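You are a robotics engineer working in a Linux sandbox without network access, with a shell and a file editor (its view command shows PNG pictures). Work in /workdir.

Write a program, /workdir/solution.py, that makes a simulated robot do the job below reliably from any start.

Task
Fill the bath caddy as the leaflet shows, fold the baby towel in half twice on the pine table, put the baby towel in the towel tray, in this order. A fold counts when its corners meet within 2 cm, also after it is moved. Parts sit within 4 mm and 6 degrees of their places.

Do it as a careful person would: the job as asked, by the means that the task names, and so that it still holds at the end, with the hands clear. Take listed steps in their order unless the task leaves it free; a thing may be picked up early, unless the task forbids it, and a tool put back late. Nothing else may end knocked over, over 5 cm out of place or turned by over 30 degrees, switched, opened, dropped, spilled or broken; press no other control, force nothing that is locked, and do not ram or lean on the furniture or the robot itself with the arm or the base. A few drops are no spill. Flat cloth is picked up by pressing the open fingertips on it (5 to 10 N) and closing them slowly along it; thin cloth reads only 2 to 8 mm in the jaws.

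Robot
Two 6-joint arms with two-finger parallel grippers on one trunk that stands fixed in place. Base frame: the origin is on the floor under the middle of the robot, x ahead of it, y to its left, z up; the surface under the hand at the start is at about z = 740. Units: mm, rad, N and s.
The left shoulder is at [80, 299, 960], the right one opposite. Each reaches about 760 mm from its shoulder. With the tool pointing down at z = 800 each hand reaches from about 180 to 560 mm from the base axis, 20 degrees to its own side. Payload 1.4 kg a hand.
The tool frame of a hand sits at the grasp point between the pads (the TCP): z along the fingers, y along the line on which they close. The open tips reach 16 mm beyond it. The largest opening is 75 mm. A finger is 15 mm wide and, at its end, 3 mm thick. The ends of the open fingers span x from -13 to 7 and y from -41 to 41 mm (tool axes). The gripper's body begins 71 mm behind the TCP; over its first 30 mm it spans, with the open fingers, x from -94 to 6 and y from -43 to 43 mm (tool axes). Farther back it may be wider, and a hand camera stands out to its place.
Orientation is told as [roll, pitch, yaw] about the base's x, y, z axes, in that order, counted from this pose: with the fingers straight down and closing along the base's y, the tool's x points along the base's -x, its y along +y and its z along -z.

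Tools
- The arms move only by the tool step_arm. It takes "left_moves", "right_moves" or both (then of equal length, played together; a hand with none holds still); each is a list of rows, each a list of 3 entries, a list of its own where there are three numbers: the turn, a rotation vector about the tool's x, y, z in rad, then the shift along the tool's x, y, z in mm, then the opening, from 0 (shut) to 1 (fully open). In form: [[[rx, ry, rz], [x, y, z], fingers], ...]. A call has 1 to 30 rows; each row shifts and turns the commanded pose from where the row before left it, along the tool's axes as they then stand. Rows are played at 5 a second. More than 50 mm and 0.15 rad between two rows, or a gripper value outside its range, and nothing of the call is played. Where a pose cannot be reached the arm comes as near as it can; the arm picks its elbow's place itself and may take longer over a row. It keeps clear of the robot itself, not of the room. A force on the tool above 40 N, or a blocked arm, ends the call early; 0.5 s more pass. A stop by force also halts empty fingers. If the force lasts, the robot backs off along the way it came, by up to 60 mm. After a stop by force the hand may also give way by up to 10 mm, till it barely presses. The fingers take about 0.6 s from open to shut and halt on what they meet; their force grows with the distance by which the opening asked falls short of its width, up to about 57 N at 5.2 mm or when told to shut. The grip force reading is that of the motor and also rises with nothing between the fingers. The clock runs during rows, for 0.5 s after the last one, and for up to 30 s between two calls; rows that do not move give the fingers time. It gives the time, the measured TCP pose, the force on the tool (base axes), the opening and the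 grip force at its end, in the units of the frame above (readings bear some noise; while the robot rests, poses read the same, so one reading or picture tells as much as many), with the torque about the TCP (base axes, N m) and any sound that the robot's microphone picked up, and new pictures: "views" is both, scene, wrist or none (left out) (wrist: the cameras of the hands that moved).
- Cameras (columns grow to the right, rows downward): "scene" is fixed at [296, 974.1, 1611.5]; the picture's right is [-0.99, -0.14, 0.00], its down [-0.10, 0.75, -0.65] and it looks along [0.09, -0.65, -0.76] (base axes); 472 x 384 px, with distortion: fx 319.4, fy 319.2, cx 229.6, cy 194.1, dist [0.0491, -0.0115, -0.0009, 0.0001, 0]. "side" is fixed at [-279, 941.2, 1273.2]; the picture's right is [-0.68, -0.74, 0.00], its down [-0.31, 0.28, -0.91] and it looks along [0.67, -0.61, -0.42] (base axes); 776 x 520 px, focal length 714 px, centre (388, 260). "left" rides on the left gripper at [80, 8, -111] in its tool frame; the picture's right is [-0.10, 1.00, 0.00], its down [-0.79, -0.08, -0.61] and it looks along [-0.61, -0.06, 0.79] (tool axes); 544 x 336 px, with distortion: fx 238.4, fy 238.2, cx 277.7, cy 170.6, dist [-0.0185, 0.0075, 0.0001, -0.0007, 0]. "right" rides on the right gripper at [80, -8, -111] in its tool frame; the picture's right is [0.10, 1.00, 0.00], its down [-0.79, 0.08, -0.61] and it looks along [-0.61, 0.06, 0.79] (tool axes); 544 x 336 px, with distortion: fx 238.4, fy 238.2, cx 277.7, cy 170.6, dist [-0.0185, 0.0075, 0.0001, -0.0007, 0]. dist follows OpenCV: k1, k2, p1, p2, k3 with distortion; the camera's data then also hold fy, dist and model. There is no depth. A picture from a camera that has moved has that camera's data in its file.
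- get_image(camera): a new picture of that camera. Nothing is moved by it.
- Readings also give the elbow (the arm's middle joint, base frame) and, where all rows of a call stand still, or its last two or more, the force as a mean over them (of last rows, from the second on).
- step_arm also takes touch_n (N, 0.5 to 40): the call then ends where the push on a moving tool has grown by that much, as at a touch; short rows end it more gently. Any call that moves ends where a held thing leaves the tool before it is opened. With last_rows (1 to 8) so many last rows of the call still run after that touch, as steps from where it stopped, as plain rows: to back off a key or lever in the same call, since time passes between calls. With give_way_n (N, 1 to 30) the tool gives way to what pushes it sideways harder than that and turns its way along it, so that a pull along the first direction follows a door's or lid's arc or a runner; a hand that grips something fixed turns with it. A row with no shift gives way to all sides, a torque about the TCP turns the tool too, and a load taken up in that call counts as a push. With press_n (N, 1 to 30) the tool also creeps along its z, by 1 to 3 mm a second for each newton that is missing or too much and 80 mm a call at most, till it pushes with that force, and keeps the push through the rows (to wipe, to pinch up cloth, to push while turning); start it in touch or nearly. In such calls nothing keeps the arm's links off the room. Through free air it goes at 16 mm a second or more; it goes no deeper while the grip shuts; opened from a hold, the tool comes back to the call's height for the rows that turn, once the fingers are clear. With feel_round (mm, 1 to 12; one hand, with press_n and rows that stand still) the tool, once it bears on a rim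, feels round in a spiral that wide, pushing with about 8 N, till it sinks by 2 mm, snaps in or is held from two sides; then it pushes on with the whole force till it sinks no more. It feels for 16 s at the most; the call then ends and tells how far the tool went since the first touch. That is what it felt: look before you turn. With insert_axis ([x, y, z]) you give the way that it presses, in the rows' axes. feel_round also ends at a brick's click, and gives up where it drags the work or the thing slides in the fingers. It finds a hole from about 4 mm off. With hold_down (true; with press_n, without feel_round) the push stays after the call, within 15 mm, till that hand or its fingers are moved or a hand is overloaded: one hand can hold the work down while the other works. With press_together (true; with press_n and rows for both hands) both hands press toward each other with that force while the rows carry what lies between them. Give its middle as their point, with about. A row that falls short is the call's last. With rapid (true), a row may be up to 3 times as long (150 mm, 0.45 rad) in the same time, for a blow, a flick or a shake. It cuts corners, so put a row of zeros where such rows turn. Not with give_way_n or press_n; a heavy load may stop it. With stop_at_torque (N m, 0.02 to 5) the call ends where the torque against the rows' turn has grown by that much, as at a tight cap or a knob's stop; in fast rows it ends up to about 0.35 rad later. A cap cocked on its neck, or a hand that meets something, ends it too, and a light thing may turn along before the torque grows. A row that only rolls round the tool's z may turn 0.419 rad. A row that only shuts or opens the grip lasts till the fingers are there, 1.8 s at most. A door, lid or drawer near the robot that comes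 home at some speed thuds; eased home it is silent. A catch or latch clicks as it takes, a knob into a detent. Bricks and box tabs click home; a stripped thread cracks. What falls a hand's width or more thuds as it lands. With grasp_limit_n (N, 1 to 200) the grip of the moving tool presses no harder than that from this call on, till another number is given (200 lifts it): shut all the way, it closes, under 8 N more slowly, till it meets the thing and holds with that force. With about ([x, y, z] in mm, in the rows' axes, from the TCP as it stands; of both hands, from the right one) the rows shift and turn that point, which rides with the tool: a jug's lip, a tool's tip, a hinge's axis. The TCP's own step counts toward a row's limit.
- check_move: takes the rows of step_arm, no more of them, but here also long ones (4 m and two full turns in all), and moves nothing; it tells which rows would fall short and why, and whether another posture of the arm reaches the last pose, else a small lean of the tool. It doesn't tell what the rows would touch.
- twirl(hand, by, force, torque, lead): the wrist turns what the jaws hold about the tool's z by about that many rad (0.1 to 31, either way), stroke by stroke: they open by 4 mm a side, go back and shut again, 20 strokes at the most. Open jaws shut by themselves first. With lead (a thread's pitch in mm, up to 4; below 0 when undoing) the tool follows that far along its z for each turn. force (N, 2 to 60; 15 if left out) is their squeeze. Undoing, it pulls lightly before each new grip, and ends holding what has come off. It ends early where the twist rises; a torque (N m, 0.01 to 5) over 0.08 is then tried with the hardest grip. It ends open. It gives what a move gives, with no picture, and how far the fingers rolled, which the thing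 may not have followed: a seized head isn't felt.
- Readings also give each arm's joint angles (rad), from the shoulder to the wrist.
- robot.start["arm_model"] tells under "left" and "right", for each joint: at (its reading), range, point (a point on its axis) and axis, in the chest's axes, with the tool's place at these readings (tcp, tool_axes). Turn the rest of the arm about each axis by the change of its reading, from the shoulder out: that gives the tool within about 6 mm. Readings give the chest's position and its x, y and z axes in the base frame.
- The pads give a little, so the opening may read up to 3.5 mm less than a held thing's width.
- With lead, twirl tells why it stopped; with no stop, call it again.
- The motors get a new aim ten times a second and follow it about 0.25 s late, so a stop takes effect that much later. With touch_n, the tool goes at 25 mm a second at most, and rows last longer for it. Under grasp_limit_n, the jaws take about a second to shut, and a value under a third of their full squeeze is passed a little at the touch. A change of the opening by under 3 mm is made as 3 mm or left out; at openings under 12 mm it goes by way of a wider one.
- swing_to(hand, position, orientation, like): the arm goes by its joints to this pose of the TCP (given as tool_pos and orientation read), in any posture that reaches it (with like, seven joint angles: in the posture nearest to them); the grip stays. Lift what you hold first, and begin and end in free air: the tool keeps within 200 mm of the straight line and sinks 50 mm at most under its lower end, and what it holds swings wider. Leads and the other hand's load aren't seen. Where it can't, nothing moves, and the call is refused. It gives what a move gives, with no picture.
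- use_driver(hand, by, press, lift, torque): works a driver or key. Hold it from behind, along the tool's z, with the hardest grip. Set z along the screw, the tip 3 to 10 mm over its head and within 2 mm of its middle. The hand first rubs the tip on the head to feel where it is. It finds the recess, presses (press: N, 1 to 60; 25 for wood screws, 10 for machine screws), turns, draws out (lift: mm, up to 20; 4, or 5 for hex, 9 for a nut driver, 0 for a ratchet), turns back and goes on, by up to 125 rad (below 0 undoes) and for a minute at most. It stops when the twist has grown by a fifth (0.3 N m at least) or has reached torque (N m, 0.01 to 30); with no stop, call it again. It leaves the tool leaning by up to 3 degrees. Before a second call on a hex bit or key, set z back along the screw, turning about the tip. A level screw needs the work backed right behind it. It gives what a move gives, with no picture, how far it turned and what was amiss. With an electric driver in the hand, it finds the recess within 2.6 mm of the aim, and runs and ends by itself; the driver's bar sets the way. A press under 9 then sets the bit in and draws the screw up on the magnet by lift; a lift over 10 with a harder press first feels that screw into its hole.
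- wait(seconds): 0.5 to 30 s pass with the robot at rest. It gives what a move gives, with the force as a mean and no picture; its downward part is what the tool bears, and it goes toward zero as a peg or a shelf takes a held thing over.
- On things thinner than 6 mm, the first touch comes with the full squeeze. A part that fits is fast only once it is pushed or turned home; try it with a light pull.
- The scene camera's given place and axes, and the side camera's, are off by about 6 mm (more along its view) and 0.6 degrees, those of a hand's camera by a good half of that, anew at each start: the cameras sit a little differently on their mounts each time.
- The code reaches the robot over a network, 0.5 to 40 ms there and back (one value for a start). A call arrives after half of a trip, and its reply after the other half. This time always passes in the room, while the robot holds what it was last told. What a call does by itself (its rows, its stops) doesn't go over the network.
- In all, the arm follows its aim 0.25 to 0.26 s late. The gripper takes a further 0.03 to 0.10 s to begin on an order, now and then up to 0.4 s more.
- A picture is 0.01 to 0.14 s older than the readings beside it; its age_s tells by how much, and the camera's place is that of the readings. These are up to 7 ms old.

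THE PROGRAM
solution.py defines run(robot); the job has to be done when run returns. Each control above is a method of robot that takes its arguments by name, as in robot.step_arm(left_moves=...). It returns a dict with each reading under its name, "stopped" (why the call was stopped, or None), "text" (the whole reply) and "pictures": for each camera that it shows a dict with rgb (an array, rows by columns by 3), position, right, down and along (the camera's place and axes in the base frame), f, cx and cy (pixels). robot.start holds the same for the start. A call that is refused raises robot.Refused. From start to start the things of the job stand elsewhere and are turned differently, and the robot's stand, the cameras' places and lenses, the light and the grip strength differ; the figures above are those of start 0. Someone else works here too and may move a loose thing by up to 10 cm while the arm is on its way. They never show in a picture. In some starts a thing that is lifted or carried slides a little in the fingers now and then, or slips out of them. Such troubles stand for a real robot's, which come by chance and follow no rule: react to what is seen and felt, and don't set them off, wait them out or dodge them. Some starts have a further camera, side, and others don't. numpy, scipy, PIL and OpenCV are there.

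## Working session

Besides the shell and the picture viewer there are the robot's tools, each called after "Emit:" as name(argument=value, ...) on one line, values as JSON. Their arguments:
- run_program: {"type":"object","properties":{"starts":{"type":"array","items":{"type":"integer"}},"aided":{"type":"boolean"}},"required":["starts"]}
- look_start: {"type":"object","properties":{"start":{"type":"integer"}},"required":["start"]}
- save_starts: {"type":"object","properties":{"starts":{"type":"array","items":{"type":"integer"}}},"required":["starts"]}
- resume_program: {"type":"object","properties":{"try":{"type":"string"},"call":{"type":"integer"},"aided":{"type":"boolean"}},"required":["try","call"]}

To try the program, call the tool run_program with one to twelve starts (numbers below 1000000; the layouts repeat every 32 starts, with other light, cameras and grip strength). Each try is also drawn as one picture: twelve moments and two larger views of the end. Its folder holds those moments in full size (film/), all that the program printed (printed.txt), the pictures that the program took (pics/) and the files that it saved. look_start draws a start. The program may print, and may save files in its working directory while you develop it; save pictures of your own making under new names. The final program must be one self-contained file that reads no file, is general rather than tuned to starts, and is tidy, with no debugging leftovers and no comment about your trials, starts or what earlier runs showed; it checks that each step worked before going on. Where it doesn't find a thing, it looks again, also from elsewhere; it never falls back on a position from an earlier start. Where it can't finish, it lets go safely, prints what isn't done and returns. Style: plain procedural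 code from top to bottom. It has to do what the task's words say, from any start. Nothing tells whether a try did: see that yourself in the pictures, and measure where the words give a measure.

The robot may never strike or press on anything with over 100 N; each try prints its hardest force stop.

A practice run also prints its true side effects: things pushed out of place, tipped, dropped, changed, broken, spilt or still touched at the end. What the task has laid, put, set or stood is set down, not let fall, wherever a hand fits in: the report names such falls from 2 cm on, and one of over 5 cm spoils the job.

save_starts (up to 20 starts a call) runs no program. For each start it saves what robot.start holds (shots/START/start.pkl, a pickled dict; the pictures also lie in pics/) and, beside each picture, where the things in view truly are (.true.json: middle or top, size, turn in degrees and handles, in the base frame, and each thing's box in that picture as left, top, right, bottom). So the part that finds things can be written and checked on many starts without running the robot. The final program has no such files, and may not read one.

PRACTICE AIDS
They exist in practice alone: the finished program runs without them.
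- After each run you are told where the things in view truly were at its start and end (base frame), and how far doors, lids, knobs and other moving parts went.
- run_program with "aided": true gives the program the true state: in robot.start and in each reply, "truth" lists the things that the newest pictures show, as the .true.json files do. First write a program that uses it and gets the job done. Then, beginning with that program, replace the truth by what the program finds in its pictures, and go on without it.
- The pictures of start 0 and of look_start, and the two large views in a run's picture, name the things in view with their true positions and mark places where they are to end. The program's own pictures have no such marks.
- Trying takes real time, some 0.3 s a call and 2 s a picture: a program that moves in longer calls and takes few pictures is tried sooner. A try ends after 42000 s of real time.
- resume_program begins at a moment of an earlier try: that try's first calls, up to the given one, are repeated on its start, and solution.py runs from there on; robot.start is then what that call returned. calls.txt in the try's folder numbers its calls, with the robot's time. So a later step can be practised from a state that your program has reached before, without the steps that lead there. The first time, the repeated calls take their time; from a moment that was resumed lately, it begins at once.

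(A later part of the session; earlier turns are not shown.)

```bash
cd /workdir && cat src/p1b_solids.py src/p6_caddy.py
```

```text
# -------------------------------------------------------------------- solids
# A solid is a rounded box: the x and y of its middle, its half length and width,
# its corner radius, its foot and its top.

def gather(bodies):
    """The solids of (pose, solids) pairs as arrays."""
    rows = [(p + R @ [x, y, (foot + top) / 2], R, (length, width, (top - foot) / 2), radius)
            for (p, R), solids in bodies for x, y, length, width, radius, foot, top in solids]
    return Record(**dict(zip(("middles", "axes", "halves", "radii"), map(np.array, zip(*rows)))))


def clearance(spheres, solids):
    """The least gap between any sphere and any solid."""
    over = np.abs((spheres[None, :, :3] - solids.middles[:, None]) @ solids.axes) - solids.halves[:, None]
    x, y, z = over[..., 0] + solids.radii[:, None], over[..., 1] + solids.radii[:, None], over[..., 2]
    side = np.hypot(x.clip(0), y.clip(0)) + np.minimum(np.maximum(x, y), 0) - solids.radii[:, None]
    return (np.hypot(side.clip(0), z.clip(0)) + np.minimum(np.maximum(side, z), 0) - spheres[:, 3]).min()


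def screened(eye, points, solids):
    """Which points a solid hides from an eye."""
    if solids is None:
        return np.zeros(len(points), bool)
    start, way = (eye - solids.middles)[:, None] @ solids.axes, (points - eye) @ solids.axes + 1e-9
    a, b = (-solids.halves[:, None] - start) / way, (solids.halves[:, None] - start) / way
    enter, leave = np.minimum(a, b).max(2), np.maximum(a, b).min(2)
    return ((enter < leave) & (enter < 1) & (enter > 0)).any(0)


# --------------------------------------------------------- filling the caddy

OVER_ALL = TABLE + 145
SURVEY = [((260, 330, 990), 0, -0.1), ((270, 620, 990), 0.5, 0.1), ((430, 600, 1000), 0.4, 0.4), ((430, 330, 1000), 0, 0.15)]
FURTHER = [((400, 120, 990), -0.2, 0.2), ((230, 170, 1000), -0.3, -0.05), ((330, 480, 990), 1.3, 0.1), ((370, 740, 990), 0.9, 0.65),
           ((540, 450, 990), 0.2, 0.45), ((450, 380, 960), -1.0, 0.1)]


def carried_spheres(arm, thing=None, held=None):
    spheres = hand_spheres(max(arm.grip * 75, arm.width))
    if thing:
        points = placed(thing.points[::len(thing.points) // 70 + 1], held)
        spheres = np.vstack([spheres, np.c_[points, np.ones(len(points))]])
    return spheres


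def travel(arm, world, pose, thing=None, held=None):
    """Go over to above a tool pose. Gives the postures that lead down to it."""
    goal = motors_for(arm, *pose)
    if slack(goal) < 0:
        raise Trouble("a pose is out of reach")
    up, over, down = route(arm, obstacles(world, [thing]), carried_spheres(arm, thing, held), goal, TABLE + 60 if thing else OVER_ALL)
    follow((arm, up + over), rest=2, learn=0.15)
    return down


def levelled(pose):
    return pose[0], rot_z(yaw_of(pose[1]))


def note_pose(world, thing, pose):
    thing.pose = pose
    if thing.stand and is_upright(pose) and not in_caddy(world, pose[0]):
        world.stands[thing.name] = (levelled(pose), [thing.stand])


def refit(views, world, thing):
    """Fit a resting thing anew, from where it was and from where its colours are. Gives the share of its
    outline that the pictures bear out; inf if too little of it is in sight."""
    p, R = thing.pose
    if is_upright(thing.pose):
        p, R = levelled((np.r_[p[:2], TABLE + (FLOOR if in_caddy(world, p) else thing.foot)], R))
    screens = obstacles(world, [thing])
    fit = fit_resting(views, thing, (p, R), 10, screens, 2)
    spots = np.r_[fit.pose[0][:2], p[2]] + grid(np.zeros(3), 27, 27, 3) @ rot_z(yaw_of(fit.pose[1])).T
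    scores = probe_scores(views, colour_probes(thing), spots, fit.pose[1])
    if scores.max() > scores[len(scores) // 2] + 0.04:
        other = fit_resting(views, thing, (spots[scores.argmax()], R), 10, screens, 2)
        fit = other if other.share > fit.share + 0.05 and other.support > fit.support + 3 else fit
    if fit.count >= 25 and fit.share > 0.45 and np.linalg.norm(fit.pose[0] - p) < 42:
        note_pose(world, thing, fit.pose)
    return fit.share if fit.count >= 45 or fit.share > 0.45 else np.inf


def see_caddy(view, world, caddy, spread, screens):
    """The caddy's pose as this picture shows it, from a guess; the world's caddy follows it."""
    for doubt in (spread, 8):
        fit, share, count, _ = fit_caddy(view, caddy, [doubt, doubt, doubt / 2 + 1, 8, 8, 4 * doubt], (2 * doubt + 3, 6, 4, 2, 2), screens)
        if share > 0.55 and count > 30:
            move_caddy(world, fit)
            return fit
    if share < 0.35 and in_sight(view, project(view, placed(CADDY_EDGES[0], caddy))).sum() > 170:
        raise Trouble("the caddy is not where it was")
    return caddy


def move_caddy(world, pose):
    level = np.r_[pose[0][:2], TABLE], rot_z(yaw_of(pose[1]))
    for thing in world.things:
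        if thing.placed:
            thing.pose = compose(level, compose(invert(world.caddy), thing.pose))
    world.caddy = level


def contents(world, held=(), moved=(np.zeros(3), np.eye(3))):
    """The solids of the things, with those in the caddy moved by a pose."""
    found = [*held] + [(compose(moved, thing.pose) if thing.placed else thing.pose, thing.solids) for thing in world.things if thing.pose is not None]
    return gather(found) if found else None


def locate_caddy(views, world):
    """Find the caddy anew if it has been moved."""
    def best_fit(poses):
        screens = [contents(world, [], compose(pose, invert(world.caddy))) for pose in poses]
        return max((fit_caddy(view, pose, [8, 8, 4, 8, 8, 50], (16, 10, 6, 4, 2, 2), screen) for view in views for pose, screen in zip(poses, screens)),
                   key=lambda fit: fit[1] * fit[2])

    fit = best_fit([world.caddy])
    if fit[1] < 0.55 or fit[2] < 70:
        top = [[x, y, 40] for x in range(-128, 129, 16) for y in (13, 67)] + [[x, y, 40] for x in (103, 129) for y in range(-66, 10, 12)]
        wood = [[x, y, 0] for x in range(-128, 129, 16) for y in (-85, 85)] + [[x, y, 0] for x in (-147, 147) for y in range(-64, 65, 16)]
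        probes, spots = [(np.array(top, float), "white"), (np.array(wood, float), "pine")], grid(world.caddy[0], 132, 132, 6)
        scores = [(probe_scores(views, probes, spots, turn), turn) for turn in (world.caddy[1] @ rot_z(yaw) for yaw in np.radians(np.arange(-45, 46, 3)))]
        fit = best_fit([(spots[score.argmax()], turn) for score, turn in sorted(scores, key=lambda item: -item[0].max())[:5]])
    if fit[1] > 0.55 and fit[2] > 70:
        move_caddy(world, fit[0])


def locate(views, world, tipped):
    """Find in the pictures whichever things are not where they were known to be."""
    locate_caddy(views, world)
    for thing in world.things:
        if thing.pose is not None and not thing.placed and refit(views, world, thing) < 0.3:
            thing.pose = None
    for thing in sorted((thing for thing in world.things if thing.pose is None), key=lambda thing: (thing.foot, -thing.solids[0][6])):
        beside = [p + 55 * rot_z(turn)[:, 0] for (p, _), _ in world.stands.values() for turn in np.arange(8) * np.pi / 4]
        fits = [search_thing(views, thing, np.eye(3), bodies(world), beside if thing.stand else [])]
        fits += [search_thing(views, thing, tip, bodies(world), []) for tip in thing.fallen if tipped]
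        if any(fits):
            note_pose(world, thing, max(filter(None, fits), key=lambda fit: fit.support).pose)


def survey(arm, world):
    """Look over the table, and from further places while a thing is missing."""
    views, world.doubted = [], False
    for places in (SURVEY, FURTHER):
        for point, yaw, lean in places:
            follow((arm, travel(arm, world, (np.array(point, float), tool_axes(yaw, lean)))), rest=2, learn=0.15)
            views.append(look(arm))
        if world.leaflet is None:
            world.leaflet = find_leaflet(views)[0]
        locate(views, world, places is FURTHER)
        if all(thing.pose is not None for thing in world.things):
            return


def as_planned(arm, world, thing, planned):
    """Look, and tell whether the thing and its neighbours are where the plan took them to be."""
    view = look(arm)
    for other in world.things:
        near = other.pose is not None and not other.placed and other.alarms < 2 and np.linalg.norm(other.pose[0] - planned[0]) < 220
        if (near or other is thing) and refit([view], world, other) < (0.25 if other is thing else 0.1):
            other.pose, other.alarms, world.doubted = None, other.alarms + 1, True
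            return False
    return np.linalg.norm(thing.pose[0] - planned[0]) < 28


def back_out(arm, distance=APPROACH):
    p, R = tool_pose(arm)
    follow((arm, line(arm, (p, R), (p - distance * R[:, 2], R), 18)), learn=0.15)


def holds(arm, grasp):
    return max(grasp.width - 7, 0.4) < arm.width < grasp.width + 5


def pick_up(arm, world, thing, grasp):
    """Grip a thing. Gives its pose in the tool's frame, or None if things were not as planned."""
    planned, opening = thing.pose, min(grasp.width + 2 * grip_gap(world, thing), 75)
    arm.grip = opening / 75
    p, R = compose(planned, grasp.tool)
    down = travel(arm, world, (p - APPROACH * R[:, 2], R))
    if len(down) > 1 and not as_planned(arm, world, thing, planned):
        return None
    follow((arm, down), rest=2)
    for back in (30, 0):
        if not as_planned(arm, world, thing, planned):
            back_out(arm, APPROACH - 30 if back == 0 else 1)
            return None
        p, R = compose(thing.pose, grasp.tool)
        move(arm, p - back * R[:, 2], R, -14 * R[:, 2], within=3.0 if back else 1.8, step=15)
    set_fingers(arm, 0, grasp_limit_n=thing.squeeze)
    if not holds(arm, grasp):
        set_fingers(arm, opening)
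        back_out(arm)
        return None
    return see_gripped(look(arm), world, thing, grasp)


def hand_freedom(view, pose, grasp, shifts, turns):
    """How a held thing's pose may be wrong: across the jaws, between them and away from the camera,
    and turned about the gripped point sideways, about the closing line and about the upright."""
    point, closing = placed(grasp.point, pose), view.tool[1][:, 1]
    return np.hstack([freedom(pose, shifts, [], (point, axes_about(closing, pose[0] - view.p))),
                      freedom(pose, [], turns, (point, axes_about(closing, UP)))])


def see_gripped(view, world, thing, grasp):
    """The pose in the tool's frame of a thing that the jaws have just shut on."""
    closing = view.tool[1][:, 1]
    pose = thing.pose[0] - closing * ((placed(grasp.point, thing.pose) - view.tool[0]) @ closing), thing.pose[1]
    ways = hand_freedom(view, pose, grasp, [1.5, 0.8, 0.5], thing.sway)
    fit, share, _ = fit_outline([view], thing.parts, pose, ways, obstacles(world, [thing]), (8, 5, 3, 2, 2), sheen=0.5)
    return compose(invert(view.tool), fit if share > 0.4 else pose)


def axes_about(y, z):
    """Axes with this y, and their z as near as can be to the given one."""
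    x = unit(np.cross(y, z))
    return np.column_stack([x, y, np.cross(x, y)])


def see_in_hand(view, world, thing, grasp, gripped):
    """The held thing's pose in the tool's frame, from a picture, and whether it has slid since it was gripped.
    Its distance from the camera shows least well, and is changed only by a slide."""
    pose, closing, screens = compose(view.tool, gripped), view.tool[1][:, 1], obstacles(world, [thing])
    ways = hand_freedom(view, pose, grasp, [1.0, 0.8, 1.0], np.multiply(thing.sway, (1, 1.5, 0.4)))
    firm = slid = fit_outline([view], thing.parts, pose, ways, screens, (5, 3, 2, 2), sheen=0.5)
    if firm[1] < 0.75:
        ways = freedom(pose, [1.0, 0.8, 6], np.maximum(thing.sway, (0, 70, 0)), (placed(grasp.point, pose), axes_about(closing, UP)))
        slid = fit_outline([view], thing.parts, pose, ways, screens, (20, 14, 8, 5, 3, 2, 2), sheen=0.5)
    if slid[1] > max(firm[1] + 0.12, 0.45):
        return compose(invert(view.tool), slid[0]), True
    return compose(invert(view.tool), firm[0]) if firm[1] > 0.35 else gripped, False


def likeliest_error(ray, misses, rim):
    """The error of a held thing's measured foot that is most worth allowing for, when the foot met the rim
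    at these measured offsets from its place. It is largest along the camera's ray."""
    draws = np.random.default_rng(0).standard_t(4, (1200, 4))
    errors = 0.8 * draws[:, :3] + 2.5 * draws[:, 3:] * ray
    weights = np.ones(len(errors))
    for offset in misses:
        weights *= 1 - 0.85 * ramp(-np.linalg.norm((offset + errors)[:, :2], axis=1), -1.6, 1.8)
    if misses:
        weights *= 0.02 + np.exp(-((np.clip(np.median(misses, 0)[2] - rim + 0.7, -6, 6) + errors[:, 2]) / 3) ** 2)
    near = np.exp(-((errors[:, None, :2] - errors[:, :2]) ** 2).sum(2) / 3) * weights
    best = near.sum(1).argmax()
    return np.r_[errors[best, :2], np.average(errors[:, 2], weights=near[best])] if misses else np.zeros(3)


def let_go(arm, world, thing, grasp):
    """Open as far as the neighbours allow, and back out."""
    solids = obstacles(world, [thing])
    gap = next((gap for gap in (8, 6, 4, 3) if clearance(arm_spheres(arm, arm.q, hand_spheres(grasp.width + 2 * gap)), solids) > 2), RELEASE_GAP)
    set_fingers(arm, min(grasp.width + 2 * gap, 75), rows=2)
    back_out(arm)


def put_down(arm, world, thing, plan, hold):
    """Carry the held thing to the plan's goal and set it down there. Where it meets a rim it is lifted,
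    and tried where the touches so far leave the most hope."""
    inside, caddy, error, misses = compose(invert(world.caddy), plan.goal), world.caddy, np.zeros(3), []
    tight = thing.socket and (plan.final or thing.stand is not None)
    rim = thing.rim if plan.final else thing.stand[6] if tight else 0
    hover = max(rim, 34) + 5 if tight else 50 + FLOOR - inside[0][2] if plan.final else 10

    def tool_at(height):
        p, R = compose(caddy, inside) if plan.final else plan.goal
        return compose((p + height * UP - error, R), invert(hold.seen))

    def measure(spread):
        nonlocal caddy
        view = look(arm)
        if not holds(arm, plan.grasp):
            raise Trouble("it slipped out of the fingers")
        hold.seen, slid = see_in_hand(view, world, thing, plan.grasp, hold.gripped)
        if slid:
            hold.gripped = hold.seen
            misses.clear()
        if plan.final:
            caddy = see_caddy(view, world, caddy, spread, contents(world, [(compose(view.tool, hold.seen), thing.solids)]))
        return unit(compose(view.tool, hold.seen)[0] - view.p)

    measure(3)
    down = travel(arm, world, tool_at(56), thing, hold.seen)
    if len(down) > 1:
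        measure(5)
    follow((arm, down), rest=2)
    for attempt in range(14 if tight else 6):
        error = likeliest_error(measure(4 if attempt == 0 else 2), misses, rim)
        for again in range(3):
            move(arm, *tool_at(hover), 12 * UP, within=1.0 if tight else 1.6, step=15, about=hold.seen[0])
            if tight and attempt == again == 0:
                measure(2)
            if np.linalg.norm(miss(arm, *tool_at(hover), hold.seen[0])[:2]) < (1.1 if tight else 2):
                break
        offset = hover * UP + sink(arm, *tool_at(hover), hold.seen[0], hover + (1 if thing.socket else 3))
        if tight and 8 <= offset[2] < rim - 5:
            offset += sink(arm, *tool_pose(arm), hold.seen[0], offset[2] - 2)
        if offset[2] < 8 and (tight or not plan.final or np.linalg.norm(offset[:2]) < 2.3):
            thing.pose = compose(tool_pose(arm), hold.seen)
            return let_go(arm, world, thing, plan.grasp)
        if offset[2] >= 8:
            misses.append(offset - error)
        follow((arm, line(arm, tool_pose(arm), tool_at(hover + 6), 9, hold.seen[0])), learn=0)
    raise Trouble("it did not go into its place")


def look_at_caddy(arm, world, postures):
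    """Pictures from some postures (None: from here), with their poses set right by what they show of the caddy."""
    views, fits = [], []
    for q in postures:
        if q is not None:
            follow((arm, travel(arm, world, forward(arm, q + arm.offsets))), rest=2)
        views.append(look(arm))
        fits.append(see_caddy(views[-1], world, world.caddy, 4, contents(world)))
    for view, fit in zip(views, fits):
        view.p, view.R = compose(compose(world.caddy, invert(fit)), (view.p, view.R))
    return views


def sits_right(views, world, thing):
    """Measure a thing at its place in the caddy, and tell whether it sits right; None if too little of it is in sight."""
    place = place_of(world.caddy, thing)
    start = place[0], rot_z(yaw_of(thing.pose[1]))
    middle = (thing.points.max(0) + thing.points.min(0)) / 2 * UP
    tilt = 60 if thing.socket and len(views) > 1 else 25
    ways = freedom(start, [3, 3, 1.2] if thing.socket else [5, 5, 1.2], [tilt, tilt, 100], (place[0] + 20 * UP, np.eye(3)))
    pose, share, count = fit_outline(views, thing.parts, start, ways, obstacles(world, [thing]))
    if count < 25:
        return None
    thing.pose = pose if share > 0.33 else None
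    off = np.linalg.norm((placed(middle, pose) - place[0])[:2])
    turn = abs(wrap(yaw_of(pose[1]) - yaw_of(place[1]), 2 * np.pi / thing.alike)) if thing.alike < YAWS else 0
    wobbles = thing.name == "thermometer" and len(views) > 1 and pose[1][2, 2] < np.cos(0.07)
    return share > 0.33 and (off < 2.9 or thing.socket) and turn < 0.08 and not wobbles


def overlooks(arm, world, thing):
    """Postures, one from each side, in which the hand's camera has the steepest and freest view of a thing's place."""
    place, solids, best = place_of(world.caddy, thing), obstacles(world, [thing]), {}
    points = placed(thing.points[::len(thing.points) // 40 + 1], place)
    for yaw, lean, aside in product(np.arange(-1.8, 1.9, 0.4), np.arange(0, 1, 0.1), (-0.6, -0.3, 0, 0.3, 0.6)):
        R = rot_z(heading(arm, place[0])) @ rot_y(-lean) @ tool_axes(yaw)
        ray = R @ unit(np.array([-0.25, aside, 0.95]))
        eye = points.mean(0) - 290 * ray
        p = eye - R @ arm.mount[0]
        q = motors_for(arm, p, R)
        if slack(q) > 0.05 and elbow_bend(arm, q) > 0.8 and p[2] > OVER_ALL + 20:
            best[yaw > 0] = min(best.get(yaw > 0, (9, q)), (ray[2] + screened(eye, points, solids).mean(), q), key=lambda item: item[0])
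    return [q for _, q in best.values()]


def is_in_place(arm, world, thing):
    """Check a thing that has just been put in; where the first look leaves a doubt, also from above."""
    put = thing.pose
    verdict = sits_right(look_at_caddy(arm, world, [None]), world, thing)
    if not verdict and not thing.socket:
        thing.pose = put
        verdict = sits_right(look_at_caddy(arm, world, overlooks(arm, world, thing)), world, thing)
    return verdict in (True, None)


def lift(arm, height):
    p, R = tool_pose(arm)
    follow((arm, line(arm, (p, R), (p + height * UP, R), 12)))


def turn_in_place(arm, world, thing, plan, held):
    """Give the held thing the plan's direction, a little lifted, and set it down where it stood."""
    rise, start = 18 if thing.socket else 5, tool_pose(arm)
    p, R = compose((placed(held[0], start), plan.goal[1]), invert(held))
    stops = [start, (start[0] + rise * UP, start[1]), (p + rise * UP, R), (p, R)]
    follow((arm, [q for a, b in zip(stops, stops[1:]) for q in line(arm, a, b, 15, held[0])]), learn=0)
    thing.pose = compose(tool_pose(arm), held)
    let_go(arm, world, thing, plan.grasp)


def transfer(arm, world, thing, plan):
    """Carry out one plan; a thing that can't be set down there is put back. Tells whether it could be gripped."""
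    near = np.linalg.norm((plan.goal[0] - thing.pose[0])[:2]) < (5 if thing.socket else 15) and is_upright(thing.pose)
    held = pick_up(arm, world, thing, plan.grasp)
    if held is None:
        return False
    if near and (not plan.final or thing.name == "hairbrush"):
        turn_in_place(arm, world, thing, plan, held)
        return True
    hold, back = Record(gripped=held, seen=held), Record(grasp=plan.grasp, goal=levelled(compose(tool_pose(arm), held)), final=False)
    was_upright, thing.pose, thing.placed = is_upright(thing.pose), None, False
    try:
        lift(arm, 45)
        put_down(arm, world, thing, plan, hold)
    except Trouble:
        if holds(arm, plan.grasp) and arm.grip == 0 and was_upright:
            put_down(arm, world, thing, back, hold)
        raise
    return True


def recover(arm, world):
    """Lower whatever is still held till it rests, let go and get clear."""
    p, R = tool_pose(arm)
    try:
        if arm.grip == 0 and arm.width > 0.4:
            sink(arm, p, R, np.zeros(3), min(p[2] - TABLE - 15, 90))
    except Trouble as trouble:
        print("While letting go: %s" % trouble)
    try:
        set_fingers(arm, min(arm.width + 6, 75), rows=2)
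        back_out(arm, 40)
    except Trouble as trouble:
        print("While getting clear: %s" % trouble)
    world.doubted = True


def fill_in(arm, world, thing):
    """Bring one thing to its place in the caddy."""
    for attempt in range(8):
        if thing.pose is None or world.doubted:
            survey(arm, world)
        if thing.pose is None:
            raise Trouble("the " + thing.name + " was not found")
        moved, plan = next_move(arm, world, thing)
        try:
            if transfer(arm, world, moved, plan) and plan.final:
                thing.placed = is_in_place(arm, world, thing)
        except Trouble as trouble:
            print("While moving the %s: %s" % (moved.name, trouble))
            moved.spurned.append(plan.grasp.key)
            recover(arm, world)
        if thing.placed:
            return
    raise Trouble("the " + thing.name + " is not in its place")


def fill_caddy(arm, world):
    """Put all things into the caddy, look it over, and set right what doesn't sit right."""
    for attempt in range(4):
        for thing in world.things:
            if not thing.placed:
                fill_in(arm, world, thing)
        views = look_at_caddy(arm, world, calibration_postures(arm, world.caddy, 4))
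        for thing in world.things:
            thing.placed = sits_right(views, world, thing) in (True, None)
        if all(thing.placed for thing in world.things):
            return
    raise Trouble("not all things sit right in the caddy")
```

```bash
cd /workdir && cat dev/common.py dev/spy.py dev/spyt.py dev/tail_t.py dev/tail_x.py dev/tail_f.py
```

```text
import pickle,time,sys,json
sys.path.insert(0,'/workdir/tmp')
np.set_printoptions(precision=1,suppress=True,linewidth=220)
_f=open('log.txt','w')
def P(*a): print(*a,file=_f,flush=True)
def TR(robot,cam='scene'):
    r=robot.get_image(camera=cam);return {t['name']:t for t in r['truth']}
def save_state(robot,L,Rt,extra=None):
    pickle.dump(([{k:v for k,v in vars(a).items() if k!='robot'} for a in(L,Rt)],extra),open('state.pkl','wb'))
def load_state(robot,path):
    d,extra=pickle.load(open(path,'rb'));[x.setdefault('tilt',np.eye(3)) for x in d];return Record(robot=robot,**d[0]),Record(robot=robot,**d[1]),extra
def setup(robot):
    L,Rt=new_arm(robot,'left'),new_arm(robot,'right')
    swing(Rt,motors_for(Rt,[300,-330,1000],tool_axes(0,.1)))
    cad=find_caddy(L);cad=calibrate(L,cad,[100,100,300],8)
    swing(L,motors_for(L,[200,600,1000],tool_axes(1.1,0)))
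    c2=calibrate(Rt,cad,[.5,.5,2],7)
    swing(Rt,motors_for(Rt,[300,-330,1000],tool_axes(0,.1)))
    return L,Rt,cad
def corners(robot,cam='side'):
    t=TR(robot,cam)['baby towel'];return np.array(t['own_corners'],float)
def jac(arm):
    p,R,points,axes=chain(arm,arm.q);return np.vstack([np.cross(axes,p-points).T,axes.T])
class Cap(BaseException): pass
class Counted:
    cap=1e9
    def __init__(s,r,n=0): s.r=r;s.n=n;s.start=r.start;s.Refused=r.Refused;s.arms=None;s.extra=None
    def __getattr__(s,k):
        f=getattr(s.r,k)
        def g(**kw):
            if s.n>s.cap: raise Cap()
            s.n+=1;s.last=f(**kw);return s.last
        return g
def mark(robot):
    pickle.dump(([{k:v for k,v in vars(a).items() if k!='robot'} for a in robot.arms],Record(**{k:v for k,v in vars(robot.extra).items() if k!='arms'})),open('state%d.pkl'%robot.n,'wb'));return robot.n
def resume(robot,run,n):
    import os
    robot=Counted(robot,n);f='/workdir/runs/%s/state%d.pkl'%(run,n)
    L,Rt,robot.extra=load_state(robot,f if os.path.exists(f) else '/workdir/runs/%s/state.pkl'%run);robot.arms=[L,Rt];return robot,L,Rt

# ---- dev logging by wrapping
import functools,traceback
NAMES={'first divider':'caddy divider','second divider':'caddy divider','soap':'baby soap','duck':'little duck','thermometer':'bath thermometer','hairbrush':'baby hairbrush'}
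G=Record(robot=None,truth=[],world=None,pic=0)
def true_of(thing,near=None):
    c=[t for t in G.truth if t['name']==NAMES.get(thing.name,thing.name)]
    if not c: return None
    return min(c,key=lambda t:np.linalg.norm(np.array(t['centre'])-near)) if near is not None else c[0]
def centre_of(thing):
    pts=np.vstack([p for p,_ in thing.parts]);c=pts.max(0)/2+(0.5 if 'jar' in thing.name else -.5 if 'brush' in thing.name else .2 if 'divider' in thing.name else 0)
    return c*[0,0,1]+([3,0,0] if 'brush' in thing.name else 0)
def err(thing,pose):
    if pose is None: return 'None'
    c=placed(centre_of(thing),pose);t=true_of(thing,c)
    if t is None: return 'notruth'
    e=c-t['centre'];s='e%.0f,%.0f,%.0f'%tuple(e)
    if thing.alike<3: s+=' y%.0f'%np.degrees(wrap(yaw_of(pose[1])-np.radians(t['yaw']),2*np.pi/thing.alike))
    return s+' t%.0f/%s'%(np.degrees(np.arccos(min(pose[1][2,2],1))),t.get('tilt'))
def in_caddy_true(thing):
    c=[t for t in G.truth if t['name']=='bath caddy']
    if not c: return 'nocaddy'
    c=c[0];cp=(np.array([*c['centre'][:2],740.]),rot_z(np.radians(c['yaw'])));pl=place_of(cp,thing);w=placed(centre_of(thing),pl);t=true_of(thing,w)
    if t is None: return 'unseen'
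    return 'TRUE off %s yaw %.0f tilt %s'%((t['centre']-w)@cp[1],np.degrees(wrap(np.radians(t['yaw']-c['yaw']),2*np.pi/thing.alike)) if thing.alike<3 else 0,t.get('tilt'))
def spy(name,after=None,before=None):
    f=globals()[name]
    @functools.wraps(f)
    def g(*a,**k):
        if before: before(*a,**k)
        r=f(*a,**k)
        if after: after(r,*a,**k)
        return r
    globals()[name]=g
LASTFIT=[]
def _look(r,arm):
    G.truth=G.robot.last.get('truth',[]);G.view=r;r.n=G.robot.n
    if KEEP: pickle.dump((pack(r),G.truth),open('v%d.pkl'%r.n,'wb'))
KEEP=True
def pack(v):
    d={k:x for k,x in vars(v).items() if k in('rgb','hidden','p','R','focal','centre','dist','tool','angles')};d['rgb']=cv2.imencode('.png',v.rgb)[1];d['hidden']=cv2.imencode('.png',v.hidden.astype(np.uint8))[1];return d
spy('look',_look)
spy('fit_outline',lambda r,*a,**k:LASTFIT.append('s%.2f n%d'%r[1:]))
spy('fit_caddy',lambda r,*a,**k:LASTFIT.append('cs%.2f n%d'%r[1:3]))
V=1
def _refit(r,views,world,thing,*a):
    if thing is G.thing or r<.3: P('  refit',G.robot.n,thing.name,'%.2f'%r,LASTFIT[-1],err(thing,thing.pose))
G.thing=None
spy('refit',_refit)
spy('see_in_hand',lambda r,view,world,thing,grasp,held:P('  SLID' if r[1] else '  hand',G.robot.n,LASTFIT[-2:],err(thing,compose(view.tool,r[0])),'d',r[0][0]-held[0],rot_vector(r[0][1]@held[1].T)*1e3,'w',G.robot.arms[0].width),lambda *a:LASTFIT.clear())
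spy('likeliest_error',lambda r,ray,misses,rim:P('  AIM',r,len(misses)) if misses else None)
def _sb(arm,p,R,about,depth): G.m0=miss(arm,p,R,about)
spy('sink',lambda r,arm,p,R,about,depth:P('  SINK',G.robot.n,'h %.1f'%(depth-1+r[2]),'miss',G.m0,'at',r[:2],'end',-miss(arm,p,R,about)[:2]),_sb)
spy('see_caddy',lambda r,view,world,caddy,*a:P('  caddy',LASTFIT[-1],(r[0]-caddy[0],rot_vector(r[1]@caddy[1].T)*1e3)))
spy('move',lambda r,arm,p,R,back=None,**k:P('  move',G.robot.n,r) if back is not None and np.linalg.norm(r)>2 else None)
def _nm(r,arm,world,thing):
    m,pl=r;G.thing=m;P('PLAN',G.robot.n,m.name,'final' if pl.final else pl.goal[0],'c%.0f'%pl.cost,pl.grasp.key[:2],'l%.1f'%LEANS[pl.grasp.key[2]],m.pose[0])
spy('next_move',_nm)
spy('pick_up',lambda r,arm,world,thing,grasp:P(' picked',G.robot.n,r is not None,'w',arm.width,LASTFIT[-1:],None if r is None else (placed(thing.pose[0],invert(tool_pose(arm)))-r[0])))
spy('let_go',None,lambda arm,world,thing,grasp:P(' letgo',G.robot.n,'z %.1f'%(thing.pose[0][2]-744),G.robot.last.get(arm.hand+'_force')))
spy('sits_right',lambda r,views,world,thing:P(' SITS' if len(views)==1 else ' FINAL',G.robot.n,thing.name,r,LASTFIT[-1],None if thing.pose is None else (placed(centre_of(thing),compose(invert(world.caddy),thing.pose))-thing.place-centre_of(thing),round(np.degrees(wrap(yaw_of(thing.pose[1])-yaw_of(world.caddy[1])))),'t%.0f'%np.degrees(np.arccos(min(thing.pose[1][2,2],1)))),in_caddy_true(thing)))
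def _survey(r,arm,world):
    G.truth=G.robot.get_image(camera='scene').get('truth',[])
    P('survey',G.robot.n,[(t.name[:5],err(t,t.pose)) for t in world.things if not t.placed],world.leaflet[0])
spy('survey',_survey)
spy('fill_in',None,lambda arm,world,thing:P('==',thing.name,'mark',mark(G.robot)))
def started(robot):
    import os,glob
    G.robot=robot
def auto_resume(robot):
    """find the state file of the resumed moment from RESUME table"""
    import glob,os
    p=np.array(robot.start['left_tool_pos']);best=None
    for run,n in RESUME:
        r,L,Rt=resume(robot,run,n);d=np.linalg.norm(forward(as_drawn(L),L.q)[0]-p)
        if best is None or d<best[0]: best=(d,r,L,Rt,run,n)
    P('resumed',best[0],best[4:]);G.robot=best[1]
    for a in best[2:4]: a.robot=best[1]
    return best[1:4]
_follow=follow
def follow(*tracks,**k):
    r=_follow(*tracks,**k);arm,ps=tracks[0]
    if arm.hand=='left' and G.thing is not None:
        e=forward(arm,ps[-1]+arm.offsets)[0]-tool_pose(arm)[0]
        if k.get('settle'): print(json.dumps([G.robot.n,list(ps[-1]),list(ps[-5]),list(arm.q),list(arm.command),list(gear_angles(arm)),list(e)]),file=_g,flush=True)
    return r
_g=open('land.txt','w')

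spy('recover',None,lambda arm,world:P('RECOVER',G.robot.n,G.thing.name,str(sys.exc_info()[1])[:90],tool_pose(arm)[0],[(t['centre'],t.get('tilt'),t.get('yaw')) for t in G.robot.get_image(camera='scene').get('truth',[]) if t['name']==NAMES.get(G.thing.name,G.thing.name)]))

spy('regain_command',None,lambda arm,reply:P('REGAIN',G.robot.n,arm.hand,reply['stopped'],(arm.command-arm.q)*1e3))

# ---- dev logging for the towel
import functools,traceback
G=Record(robot=None,truth=[],last=None)
def spy(name,after=None,before=None):
    f=globals()[name]
    @functools.wraps(f)
    def g(*a,**k):
        if before: before(*a,**k)
        r=f(*a,**k)
        if after: after(r,*a,**k)
        return r
    globals()[name]=g
def pack(v):
    d={k:x for k,x in vars(v).items() if k in('rgb','hidden','p','R','focal','centre','dist','tool','angles')};d['rgb']=cv2.imencode('.png',v.rgb)[1];d['hidden']=cv2.imencode('.png',v.hidden.astype(np.uint8))[1];return d
def _look(r,arm):
    G.truth=G.robot.last.get('truth',[]);r.n=G.robot.n
    if G.keep: pickle.dump((pack(r),G.truth),open('v%d.pkl'%r.n,'wb'))
G.keep=False
spy('look',_look)
def tw(T): return next((t for t in T if t['name']=='baby towel'),None)
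def snap(tag,cam=None):
    T=G.robot.get_image(camera=cam or ('side' if 'side' in G.robot.start['pictures'] or G.side else 'scene'))['truth'];t=tw(T) or tw(G.robot.get_image(camera='scene')['truth'])
    G.T={x['name']:x for x in T}
    if t is None: P('SNAP',tag,'unseen');return
    c=np.array(t['own_corners'],float);G.c=c;G.t=t
    P('SNAP',tag,mark(G.robot),c.ravel().astype(int),t['top_z'],t.get('lies_open'));return c
G.side=False
def _edge(r,views,edge,half,*a):
    t=tw(G.truth)
    if r is None or t is None: P(' EDGE',G.robot.n,None if r is None else (r[0][0],r[1]));return
    (p,R),h=r;c=placed(np.array(t['own_corners'],float),invert((p,R)))
    P(' EDGE',G.robot.n,p[:2],'yaw %.1f half %.1f'%(np.degrees(wrap(yaw_of(R),np.pi/2)),h),'moved',placed(p,invert(edge))[:2],'true',[(k,int(round(x[0])),int(round(x[1]))) for k,x in enumerate(c) if abs(x[0])<50])
spy('see_edge',_edge)
spy('see_towel',lambda r,*a:P(' BOX',G.robot.n,r.frame[0][:2],'%.1f'%np.degrees(yaw_of(r.frame[1])),r.size,r.folds))
def _tray(r,*a):
    t=next((t for t in G.truth if t['name']=='towel tray'),None)
    if t and 'top' not in t: P(t);t['top']=t['centre']
    if t and not hasattr(G,'tray0'): G.tray0=np.array(t['top'],float)
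    P('TRAY',G.robot.n,r[0][:2],'yaw %.1f'%np.degrees(yaw_of(r[1])),t and (r[0][:2]-t['top'][:2],round(np.degrees(wrap(yaw_of(r[1])-np.radians(t['yaw']+90),np.pi)),1)))
spy('tray_in',lambda r,*a:_tray(r) if r else P('TRAY none',G.robot.n))
def _press(r,arms,poses,d): G.press=[(a.hand[0],-miss(a,*p,PINCH),p[1][:2,2]*100) for a,p in zip(arms,poses)]
spy('press_on',_press)
def _take(r,world,hold,*a): P(' GRIP',G.robot.n,[a.width for a in hold.arms],np.round(hold.asides,2).tolist(),hold.arms[0].hand[0],'s%.2f'%hold.start[3],'d%s'%sys._getframe(2).f_locals.get('draw','') if len(hold.arms)==1 else '','c%.1f'%hold.cost,G.press);snap('grip')
spy('take_edge',_take)
spy('release',None,lambda arms,o:P(' pre',mark(G.robot)))
def _glide(r,arms,paths,**k): G.last=[(a.hand[0],a.width,-miss(a,*path[-1],PINCH),path[-1][1][:2,2]*100) for a,path in zip(arms,paths)]
spy('glide',_glide)
def _carry(r,*a,**k): P(' CARRY',G.robot.n,G.last);snap('carry')
G.quiet=False
spy('carry',lambda r,*a,**k:None if G.quiet else _carry(r))
spy('free_place',lambda r,w,n:P(' lane',r[0][:2],placed(r[0],invert(n))[:2]))
spy('regain_command',None,lambda arm,reply:P('REGAIN',G.robot.n,arm.hand,reply['stopped'],(arm.command-arm.q)*1e3))
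def rel(tag):
    c=snap(tag);e=c[0]-c[3] if tag=='flat' else None
    P('REL',tag,((c[:3]-c[3])[:,:2]).ravel().astype(int) if tag!='fold1' else np.r_[(c[0]-c[3])[:2],(c[1]-c[2])[:2]].astype(int),'z',(c[:,2]-740).astype(int),'max %.0f'%(max(np.linalg.norm((a-b)[:2]) for a in c for b in c) if tag!='fold1' else max(np.linalg.norm((c[0]-c[3])[:2]),np.linalg.norm((c[1]-c[2])[:2]))))
def true_world(robot,cad):
    T=robot.get_image(camera='scene')['truth'];things=leaflet_parts();N={'soap':'baby soap','duck':'little duck','thermometer':'bath thermometer','hairbrush':'baby hairbrush'}
    divs=[t for t in T if t['name']=='caddy divider'];D={t['name']:t for t in T}
    for th in things:
        t=(divs.pop() if divs else None) if 'divider' in th.name else D.get(N.get(th.name,th.name))
        if t:
            R=rot_z(np.radians(t['yaw']));th.pose=(np.array([*t['centre'][:2],t['foot_top_z'][0]],float)-(R[:,0]*3 if 'brush' in th.name else 0),R)
    return Record(caddy=cad,things=things,leaflet=None,stands={t.name:(t.pose,[t.stand]) for t in things if t.stand and t.pose},doubted=False)
def auto(robot,table):
    p=np.r_[robot.start['left_tool_pos'],robot.start['right_tool_pos']];best=None
    for run,n in table:
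        r,L,Rt=resume(robot,run,n);d=np.linalg.norm(np.r_[forward(as_drawn(L),L.q)[0],forward(as_drawn(Rt),Rt.q)[0]]-p)
        if best is None or d<best[0]: best=(d,r,L,Rt,run,n)
    P('resumed',round(best[0],1),best[4:]);G.robot=best[1];G.side=True
    try: G.robot.get_image(camera='side')
    except Exception: G.side=False
    G.robot.extra.arms=list(best[2:4]);G.keep=True
    return best[1:4]
def in_tray(tag):
    T=G.robot.get_image(camera='scene')['truth'];trs=[x for x in T if x['name']=='towel tray'] or [G.T.get('towel tray')];tr=trs[0];t=G.t
    if tr is None: return P('notray')
    at=np.array(tr.get('top') or tr['centre'],float);yaw=tr['yaw']+90
    F=(at,rot_z(wrap(np.radians(yaw),np.pi)));b=placed(np.array(t['corners'],float),invert(F));c=placed(G.c,invert(F))
    P('TRAYFIT',tag,'box',b[:,:2].min(0).astype(int),b[:,:2].max(0).astype(int),'centre',placed(np.array(t['centre']),invert(F)).astype(int),'rel',(c[:3]-c[3])[:,:2].astype(int).ravel(),'tray moved',(at-G.tray0)[:2],'' if 'top' in tr else trs)
def towel_stage(world):
    for k in range(5):
        towel=see_towel(world)
        if towel.folds is None: P('MESS');break
        P('STAGE',towel.folds,mark(G.robot))
        try:
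            [fold_away,fold_aside,put_in_tray][towel.folds](world,towel)
            rel(['fold1','fold2','tray'][towel.folds])
            if towel.folds==2: in_tray('end');hover_at(world.arms[1],world,world.stands['tray'][0][0]+[-90,0,0]);look(world.arms[1]);P('END',mark(G.robot));break
        except Trouble as e:
            P('TROUBLE',G.robot.n,e);snap('trouble');release([a for a in world.arms if a.grip==0] or world.arms,40);snap('after')
def run(robot):
    robot=Counted(robot);G.robot=robot;L,Rt,cad=setup(robot);robot.arms=[L,Rt];robot.cap=400
    world=robot.extra=true_world(robot,cad);world.arms=[L,Rt];G.keep=True
    try:
        snap('flat');see_tray(Rt,world);towel_stage(world)
    except Exception: P(traceback.format_exc()[-400:])
    except Cap: P('Error: CAP')
def run(robot):
    robot=Counted(robot);G.robot=robot;L,Rt,cad=setup(robot);robot.arms=[L,Rt];robot.cap=1050
    world=robot.extra=Record(caddy=cad,things=leaflet_parts(),leaflet=None,stands={},doubted=True)
    try:
        for t in world.things:
            try: fill_in(L,world,t)
            except Exception: P(traceback.format_exc()[-400:])
        if all(t.placed for t in world.things):
            try: fill_caddy(L,world)
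            except Exception: P(traceback.format_exc()[-400:])
    except Cap: P('Error: CAP')
    robot.cap=1e9
    G.truth=robot.get_image(camera='scene').get('truth',[])
    for t in world.things: P('END',t.name,t.placed,in_caddy_true(t))
    swing(L,motors_for(L,[300,330,1000],tool_axes(0,.1)));P('mark',mark(robot))
def run(robot):
    import re
    robot,L,Rt=auto(robot,[('071_start31',73)])
    for a in (L,Rt): regain_command(a,robot.wait(seconds=.5))
    def pose(a,x,y,z,aside,yaw=0): return np.array([x,y,z]),rot_z(yaw)@rot_x(aside)@tool_axes(-a.side*np.pi/2)
    for x,z,al,ar,yc in [(250,900,0,0,100),(250,900,-.05,.25,100),(250,800,-.1,.25,100),(350,800,-.15,.15,50),(400,830,.2,.6,30),(250,900,-.3,.3,30)]:
        rows={};P0={}
        for a,s in((L,al),(Rt,ar)):
            cur=forward(as_drawn(a),a.q);way=[pose(a,x,yc+a.side*170,950,s)]+[pose(a,x,yc+a.side*d,z,s) for d in np.arange(130,60,-2.5)];rr=[]
            for p,R in way: rr.append([rot_vector(cur[1].T@R).tolist(),(cur[1].T@(p-cur[0])).tolist(),0.0]);cur=(p,R)
            rows[a.hand+'_moves']=rr;P0[a.hand]=way
        t=robot.check_move(**rows)['text'];m=re.search(r'row (\d+)[^;]*other arm',t);k=int(m.group(1))-1 if m else -1
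        c=[placed(np.array([80,8*a.side,-111.]),P0[a.hand][k]) for a in (L,Rt)]
        P(x,z,al,ar,'tcp',P0['left'][k][0][1]-P0['right'][k][0][1],'cam',c[0]-c[1],t[:160].replace('\n',' '))
```

```bash
cd /workdir && cat src/p5_plan.py | sed -n 1,110p && cat tmp/ed.py && cat tmp/ts.py tmp/w2.py
```

```text
# ------------------------------------------------------------------ planning

LEANS = np.arange(-1.3, 1.31, 0.1)
APPROACH = 70.0
GRIP_GAP, RELEASE_GAP = 7.0, 2.0
PALM = np.array([[x, y, -70, 17] for x in (-79, -56, -32, -9) for y in (-28, 0, 28)] + [[-44, 0, z, 33] for z in (-100, -130, -166)]
                + [[x, 8, -125, 16] for x in (5, 30, 55)] + [[88, 8, -118, 23]], float)


def finger_spheres(opening):
    """Spheres (x, y, z, radius) that fill the two fingers."""
    spheres = []
    for z in (14.5, 10, 5, 0, -6, -13, -21, -30, -40, -52):
        radius = np.interp(z, [-47, -27, -7, 3, 16], [23, 15, 9, 6, 3]) / 2
        back = np.interp(z, [-48, -42, -33, -7, 16], [-93, -63, -45, -23, -5])
        spheres += [[x, side * (opening / 2 + radius), z, radius] for side in (1, -1)
                    for x in np.linspace(back + radius, 7 - radius, int((7 - back) / max(2 * radius, 7)) + 2)]
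    return np.array(spheres)


def hand_spheres(opening):
    return np.vstack([finger_spheres(opening), PALM])


def arm_spheres(arm, q, spheres):
    """The tool's spheres and those of the wrist and forearm, in the room."""
    p, R, points, axes = chain(arm, q + arm.offsets)
    links = [[*points[4] - 63 * axes[4], 42], [*points[3], 48], [*0.7 * points[3] + 0.3 * points[2], 45]]
    return np.vstack([np.c_[spheres[:, :3] @ R.T + p, spheres[:, 3]], links])


def bodies(world, but=()):
    """The pose and solids of all that is known to stand about."""
    found = [((np.zeros(3), np.eye(3)), ROBOT_SOLIDS), (world.caddy, CADDY_SOLIDS), *world.stands.values()]
    if world.leaflet is not None:
        found.append(((world.leaflet[0], world.leaflet[1] @ rot_y(np.arctan(LEAFLET_SLOPE))), [LEAFLET_SOLID]))
    return found + [(thing.pose, thing.solids) for thing in world.things
                    if thing.pose is not None and all(thing is not other for other in but)]


def obstacles(world, but=()):
    return gather(bodies(world, but))


def in_caddy(world, point):
    return np.abs(placed(point, invert(world.caddy))[:2] / [133, 71]).max() < 1


def grip_gap(world, thing):
    """How far from each side of a thing the open jaws come down."""
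    return 4.0 if in_caddy(world, thing.pose[0]) and not thing.socket else GRIP_GAP


def lowest(spheres):
    return (spheres[:, 2] - spheres[:, 3]).min()


def grasps_of(thing):
    """Every way to hold a thing, with the tool's pose in the thing's frame; those that leave its foot out of sight
    are disliked, and so are those like one that has failed."""
    own = gather([((np.zeros(3), np.eye(3)), thing.solids)])
    grasps = []
    for number, (point, bite, width, ways, dislike) in enumerate(thing.grips):
        for way in ways:
            for step, lean in enumerate(LEANS):
                R = tool_axes(2 * np.pi * way / YAWS, lean)
                p = point - R[:, 2] * (16 - bite)
                if clearance(np.c_[PALM[:, :3] @ R.T + p, PALM[:, 3]], own) > 1:
                    across, _, along = (placed(thing.points, invert((p, R))) - [80, 8, -111]).T
                    unseen = np.clip(((across / along).max() + 0.12) / 0.03, 0, 3) ** 2
                    tried = sum(number == key[0] and abs(wrap(way - key[1], YAWS)) < 3 and abs(step - key[2]) < 3 for key in thing.spurned)
                    grasps.append(Record(key=(number, way, step), tool=(p, R), point=np.array(point, float), width=width,
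                                         dislike=dislike + unseen + 4 * tried))
    return grasps


def grasp_cost(arm, solids, pose, grasp, spheres, lift):
    """How awkward it is to come to a thing at this pose with open jaws, and to lift it; inf if it can't be done."""
    p, R = compose(pose, grasp.tool)
    if R[2, 2] > -0.2 or abs(R[2, 1]) > 0.3:
        return np.inf
    postures = []
    for offset in (0 * UP, lift * UP, -APPROACH * R[:, 2], lift / 2 * UP, -APPROACH / 2 * R[:, 2]):
        postures.append(motors_for(arm, p + offset, R))
        if slack(postures[-1]) < 0.035:
            return np.inf
    spheres = np.vstack([arm_spheres(arm, q, spheres) for q in postures])
    free, room, bend = clearance(spheres, solids), min(map(slack, postures)), min(elbow_bend(arm, q) for q in postures)
    if free < 0 or lowest(spheres) < TABLE + 0.5:
        return np.inf
    return ((max(10 - free, 0) / 3) ** 2 + (max(0.15 - room, 0) / 0.07) ** 2 + (max(1.15 - bend, 0) / 0.25) ** 2
            + 3 * (1 + R[2, 2]) * (3 if R[2, 0] > 0 else 1) + (postures[0][5] / 2) ** 2)


def grasp_costs(arm, solids, pose, grasps, gap, lift):
    hands = {width: hand_spheres(min(width + 2 * gap, 75)) for width in {grasp.width for grasp in grasps}}
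    return np.array([grasp_cost(arm, solids, pose, grasp, hands[grasp.width], lift) for grasp in grasps])


def ways_to_put(arm, solids, thing, grasps, pose, lift):
    """For each grasp, the cost of setting the thing at a pose or at the best one that is alike, and that pose."""
    costs = dict(zip((grasp.key for grasp in grasps), grasp_costs(arm, solids, pose, grasps, RELEASE_GAP, lift)))
    best = [min((costs.get((number, (way + turn) % YAWS, step), np.inf), turn) for turn in range(0, YAWS, YAWS // thing.alike))
            for number, way, step in (grasp.key for grasp in grasps)]
    return np.array([cost for cost, _ in best]), [(pose[0], pose[1] @ rot_z(2 * np.pi * turn / YAWS)) for _, turn in best]


def place_of(caddy, thing):

import re
def sub(f,a,b,n=1):
    f='/workdir/src/'+f+'.py' if '/' not in f else f
    s=open(f).read();assert s.count(a)>=1,(f,a);open(f,'w').write(s.replace(a,b) if n==0 else s.replace(a,b,n))
def subdef(f,name,new):
    f='/workdir/src/'+f+'.py' if '/' not in f else f
    s=open(f).read();a=s.index('def %s('%name);m=re.search(r'\n\n\n',s[a:]);b=a+m.start() if m else len(s.rstrip('\n'))
    open(f,'w').write(s[:a]+new.strip('\n')+s[b:] if new.strip() else s[:a]+s[b:].lstrip('\n'))
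# ts.py RUN: per start, corners in the towel's own frame at each stage
import sys,re,glob,numpy as np
np.set_printoptions(precision=0,suppress=True,linewidth=200)
def f(v): return '(%3d %3d)'%tuple(np.round(v[:2]))
for run in sys.argv[1].split(','):
  for d in sorted(glob.glob('/workdir/runs/%s*'%run),key=lambda d:int(d.split('start')[-1])):
    out=[];stage=None;yaw=0;grip='';rows=[]
    L=open(d+'/log.txt').read().split('\n')
    for i,l in enumerate(L):
        if l.startswith('STAGE'): stage=int(l.split()[1]);n=l.split()[2]
        if l.startswith(' GRIP'): grip=re.sub(r"\[\('.*",'',l[5:]).strip()
        if l.startswith(('TROUBLE','REGAIN','MESS','Error','Trace')): rows.append('    '+l[:110])
        if l.startswith('SNAP') and '[' in l and l.split()[1] in('grip','fold1','fold2','tray'):
            tag=l.split()[1];c=np.array(l[l.index('[')+1:l.index(']')].split(),float).reshape(4,3)
            if tag=='fold1' or (tag=='grip' and stage==0):
                e=c[3]-c[2];yaw=np.arctan2(e[1],e[0])-np.pi/2
            a=yaw
            if tag=='tray':
                m=next((x for x in L[:i][::-1] if x.startswith('TRAY ')),'');t=re.search(r'yaw (\S+)',m);a=np.radians(float(t.group(1))) if t else yaw
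            R=np.array([[np.cos(a),-np.sin(a),0],[np.sin(a),np.cos(a),0],[0,0,1]]);r=(c-c[3])@R
            if stage==0:
                if tag=='fold1' and abs(r[0,0])<100: rows.append('  F1 @%s %s L%s R%s z%s'%(n,grip,f(r[0]),f(r[1]-r[2]),c[:2,2]-740))
            elif tag=='grip' and stage==1: g1='g L%s R%s'%(f(r[0]),f(r[1]-r[2]))
            else:
                mx=max(np.linalg.norm((p-q)[:2]) for p in c for q in c)
                rows.append('  %-5s @%s L2%s L3%s L4%s z%s max %2.0f %s'%(tag,n,f(r[0]),f(r[1]),f(r[2]),c[:3,2]-740,mx,(grip+' '+g1) if tag=='fold2' else grip if tag=='grip' else ''))
        if l.startswith('TRAYFIT'): rows.append('    '+re.sub(r'\s+',' ',re.sub(r'rel \[.*?\]','',l[12:]))[:100])
    print(d.split('/')[-1]);print('\n'.join(rows))
from z7 import *
import lib,time
R_=Record(side=-1,hand='right',shift=np.zeros(3),tilt=np.eye(3),offsets=np.zeros(6))
class Done(Exception): pass
S=Record()
def take(world,hold,found):
    S.hold=hold;S.loc=dict(sys._getframe(1).f_locals);raise Done()
lib.take_edge=take;lib.towel_edge=lambda w,t,q:S.found;lib.see_tray=lambda a,w:w.stands['tray'][0]
def go(f,w):
    t=time.time()
    try: f(w,None)
    except Done: pass
    return '%s c%.1f %.0fs'%(np.round(S.hold.asides,2).tolist(),S.hold.cost,time.time()-t)
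for s in map(int,sys.argv[1:]) if sys.argv[1:] else range(32):
    w,P=mkworld(s);T=truth(s);w.arms=[arm,R_]
    for t in w.things: t.pose=place_of(w.caddy,t)
    tr=T['towel tray'];w.stands['tray']=((np.array([*tr['top'][:2],740.]),rot_z(wrap(np.radians(tr['yaw']+90),np.pi))),[TRAY_SOLID])
    c=np.array(T['baby towel']['own_corners'],float);d=c[0]-c[1];R=rot_z(np.arctan2(-d[0],d[1]));p=(c[0]+c[1])/2;sl=111*abs(R[1,0]);p0=p[0]
    if p[0]-sl<230: p[0]=255+sl
    S.found=((p,R),130);a=go(fold_away,w);fold=S.loc['fold'];sol=obstacles(w)
    rooms=[int(room_for(fold,sol,xs,y)) for xs,y in [(range(-20,180,10),143),(range(-20,180,10),-130),(range(65,110,10),-130)]]
    S.found=(compose(fold,(np.array([86,-130,7.]),rot_z(np.pi/2))),87);b=go(fold_aside,w);h=S.hold.arms[0].hand[0];draw=S.loc['draw'];left=S.loc['left']
    S.found=(compose(left,(np.array([-140,0,7.]),np.eye(3))),87);c=go(put_in_tray,w)
    print(s,'p0 %d fold %d %d lane %d'%(p0,*fold[0][:2],placed(fold[0],invert((p,R)))[1]),rooms,a,'|',h,draw,b,'|',c,flush=True)
```

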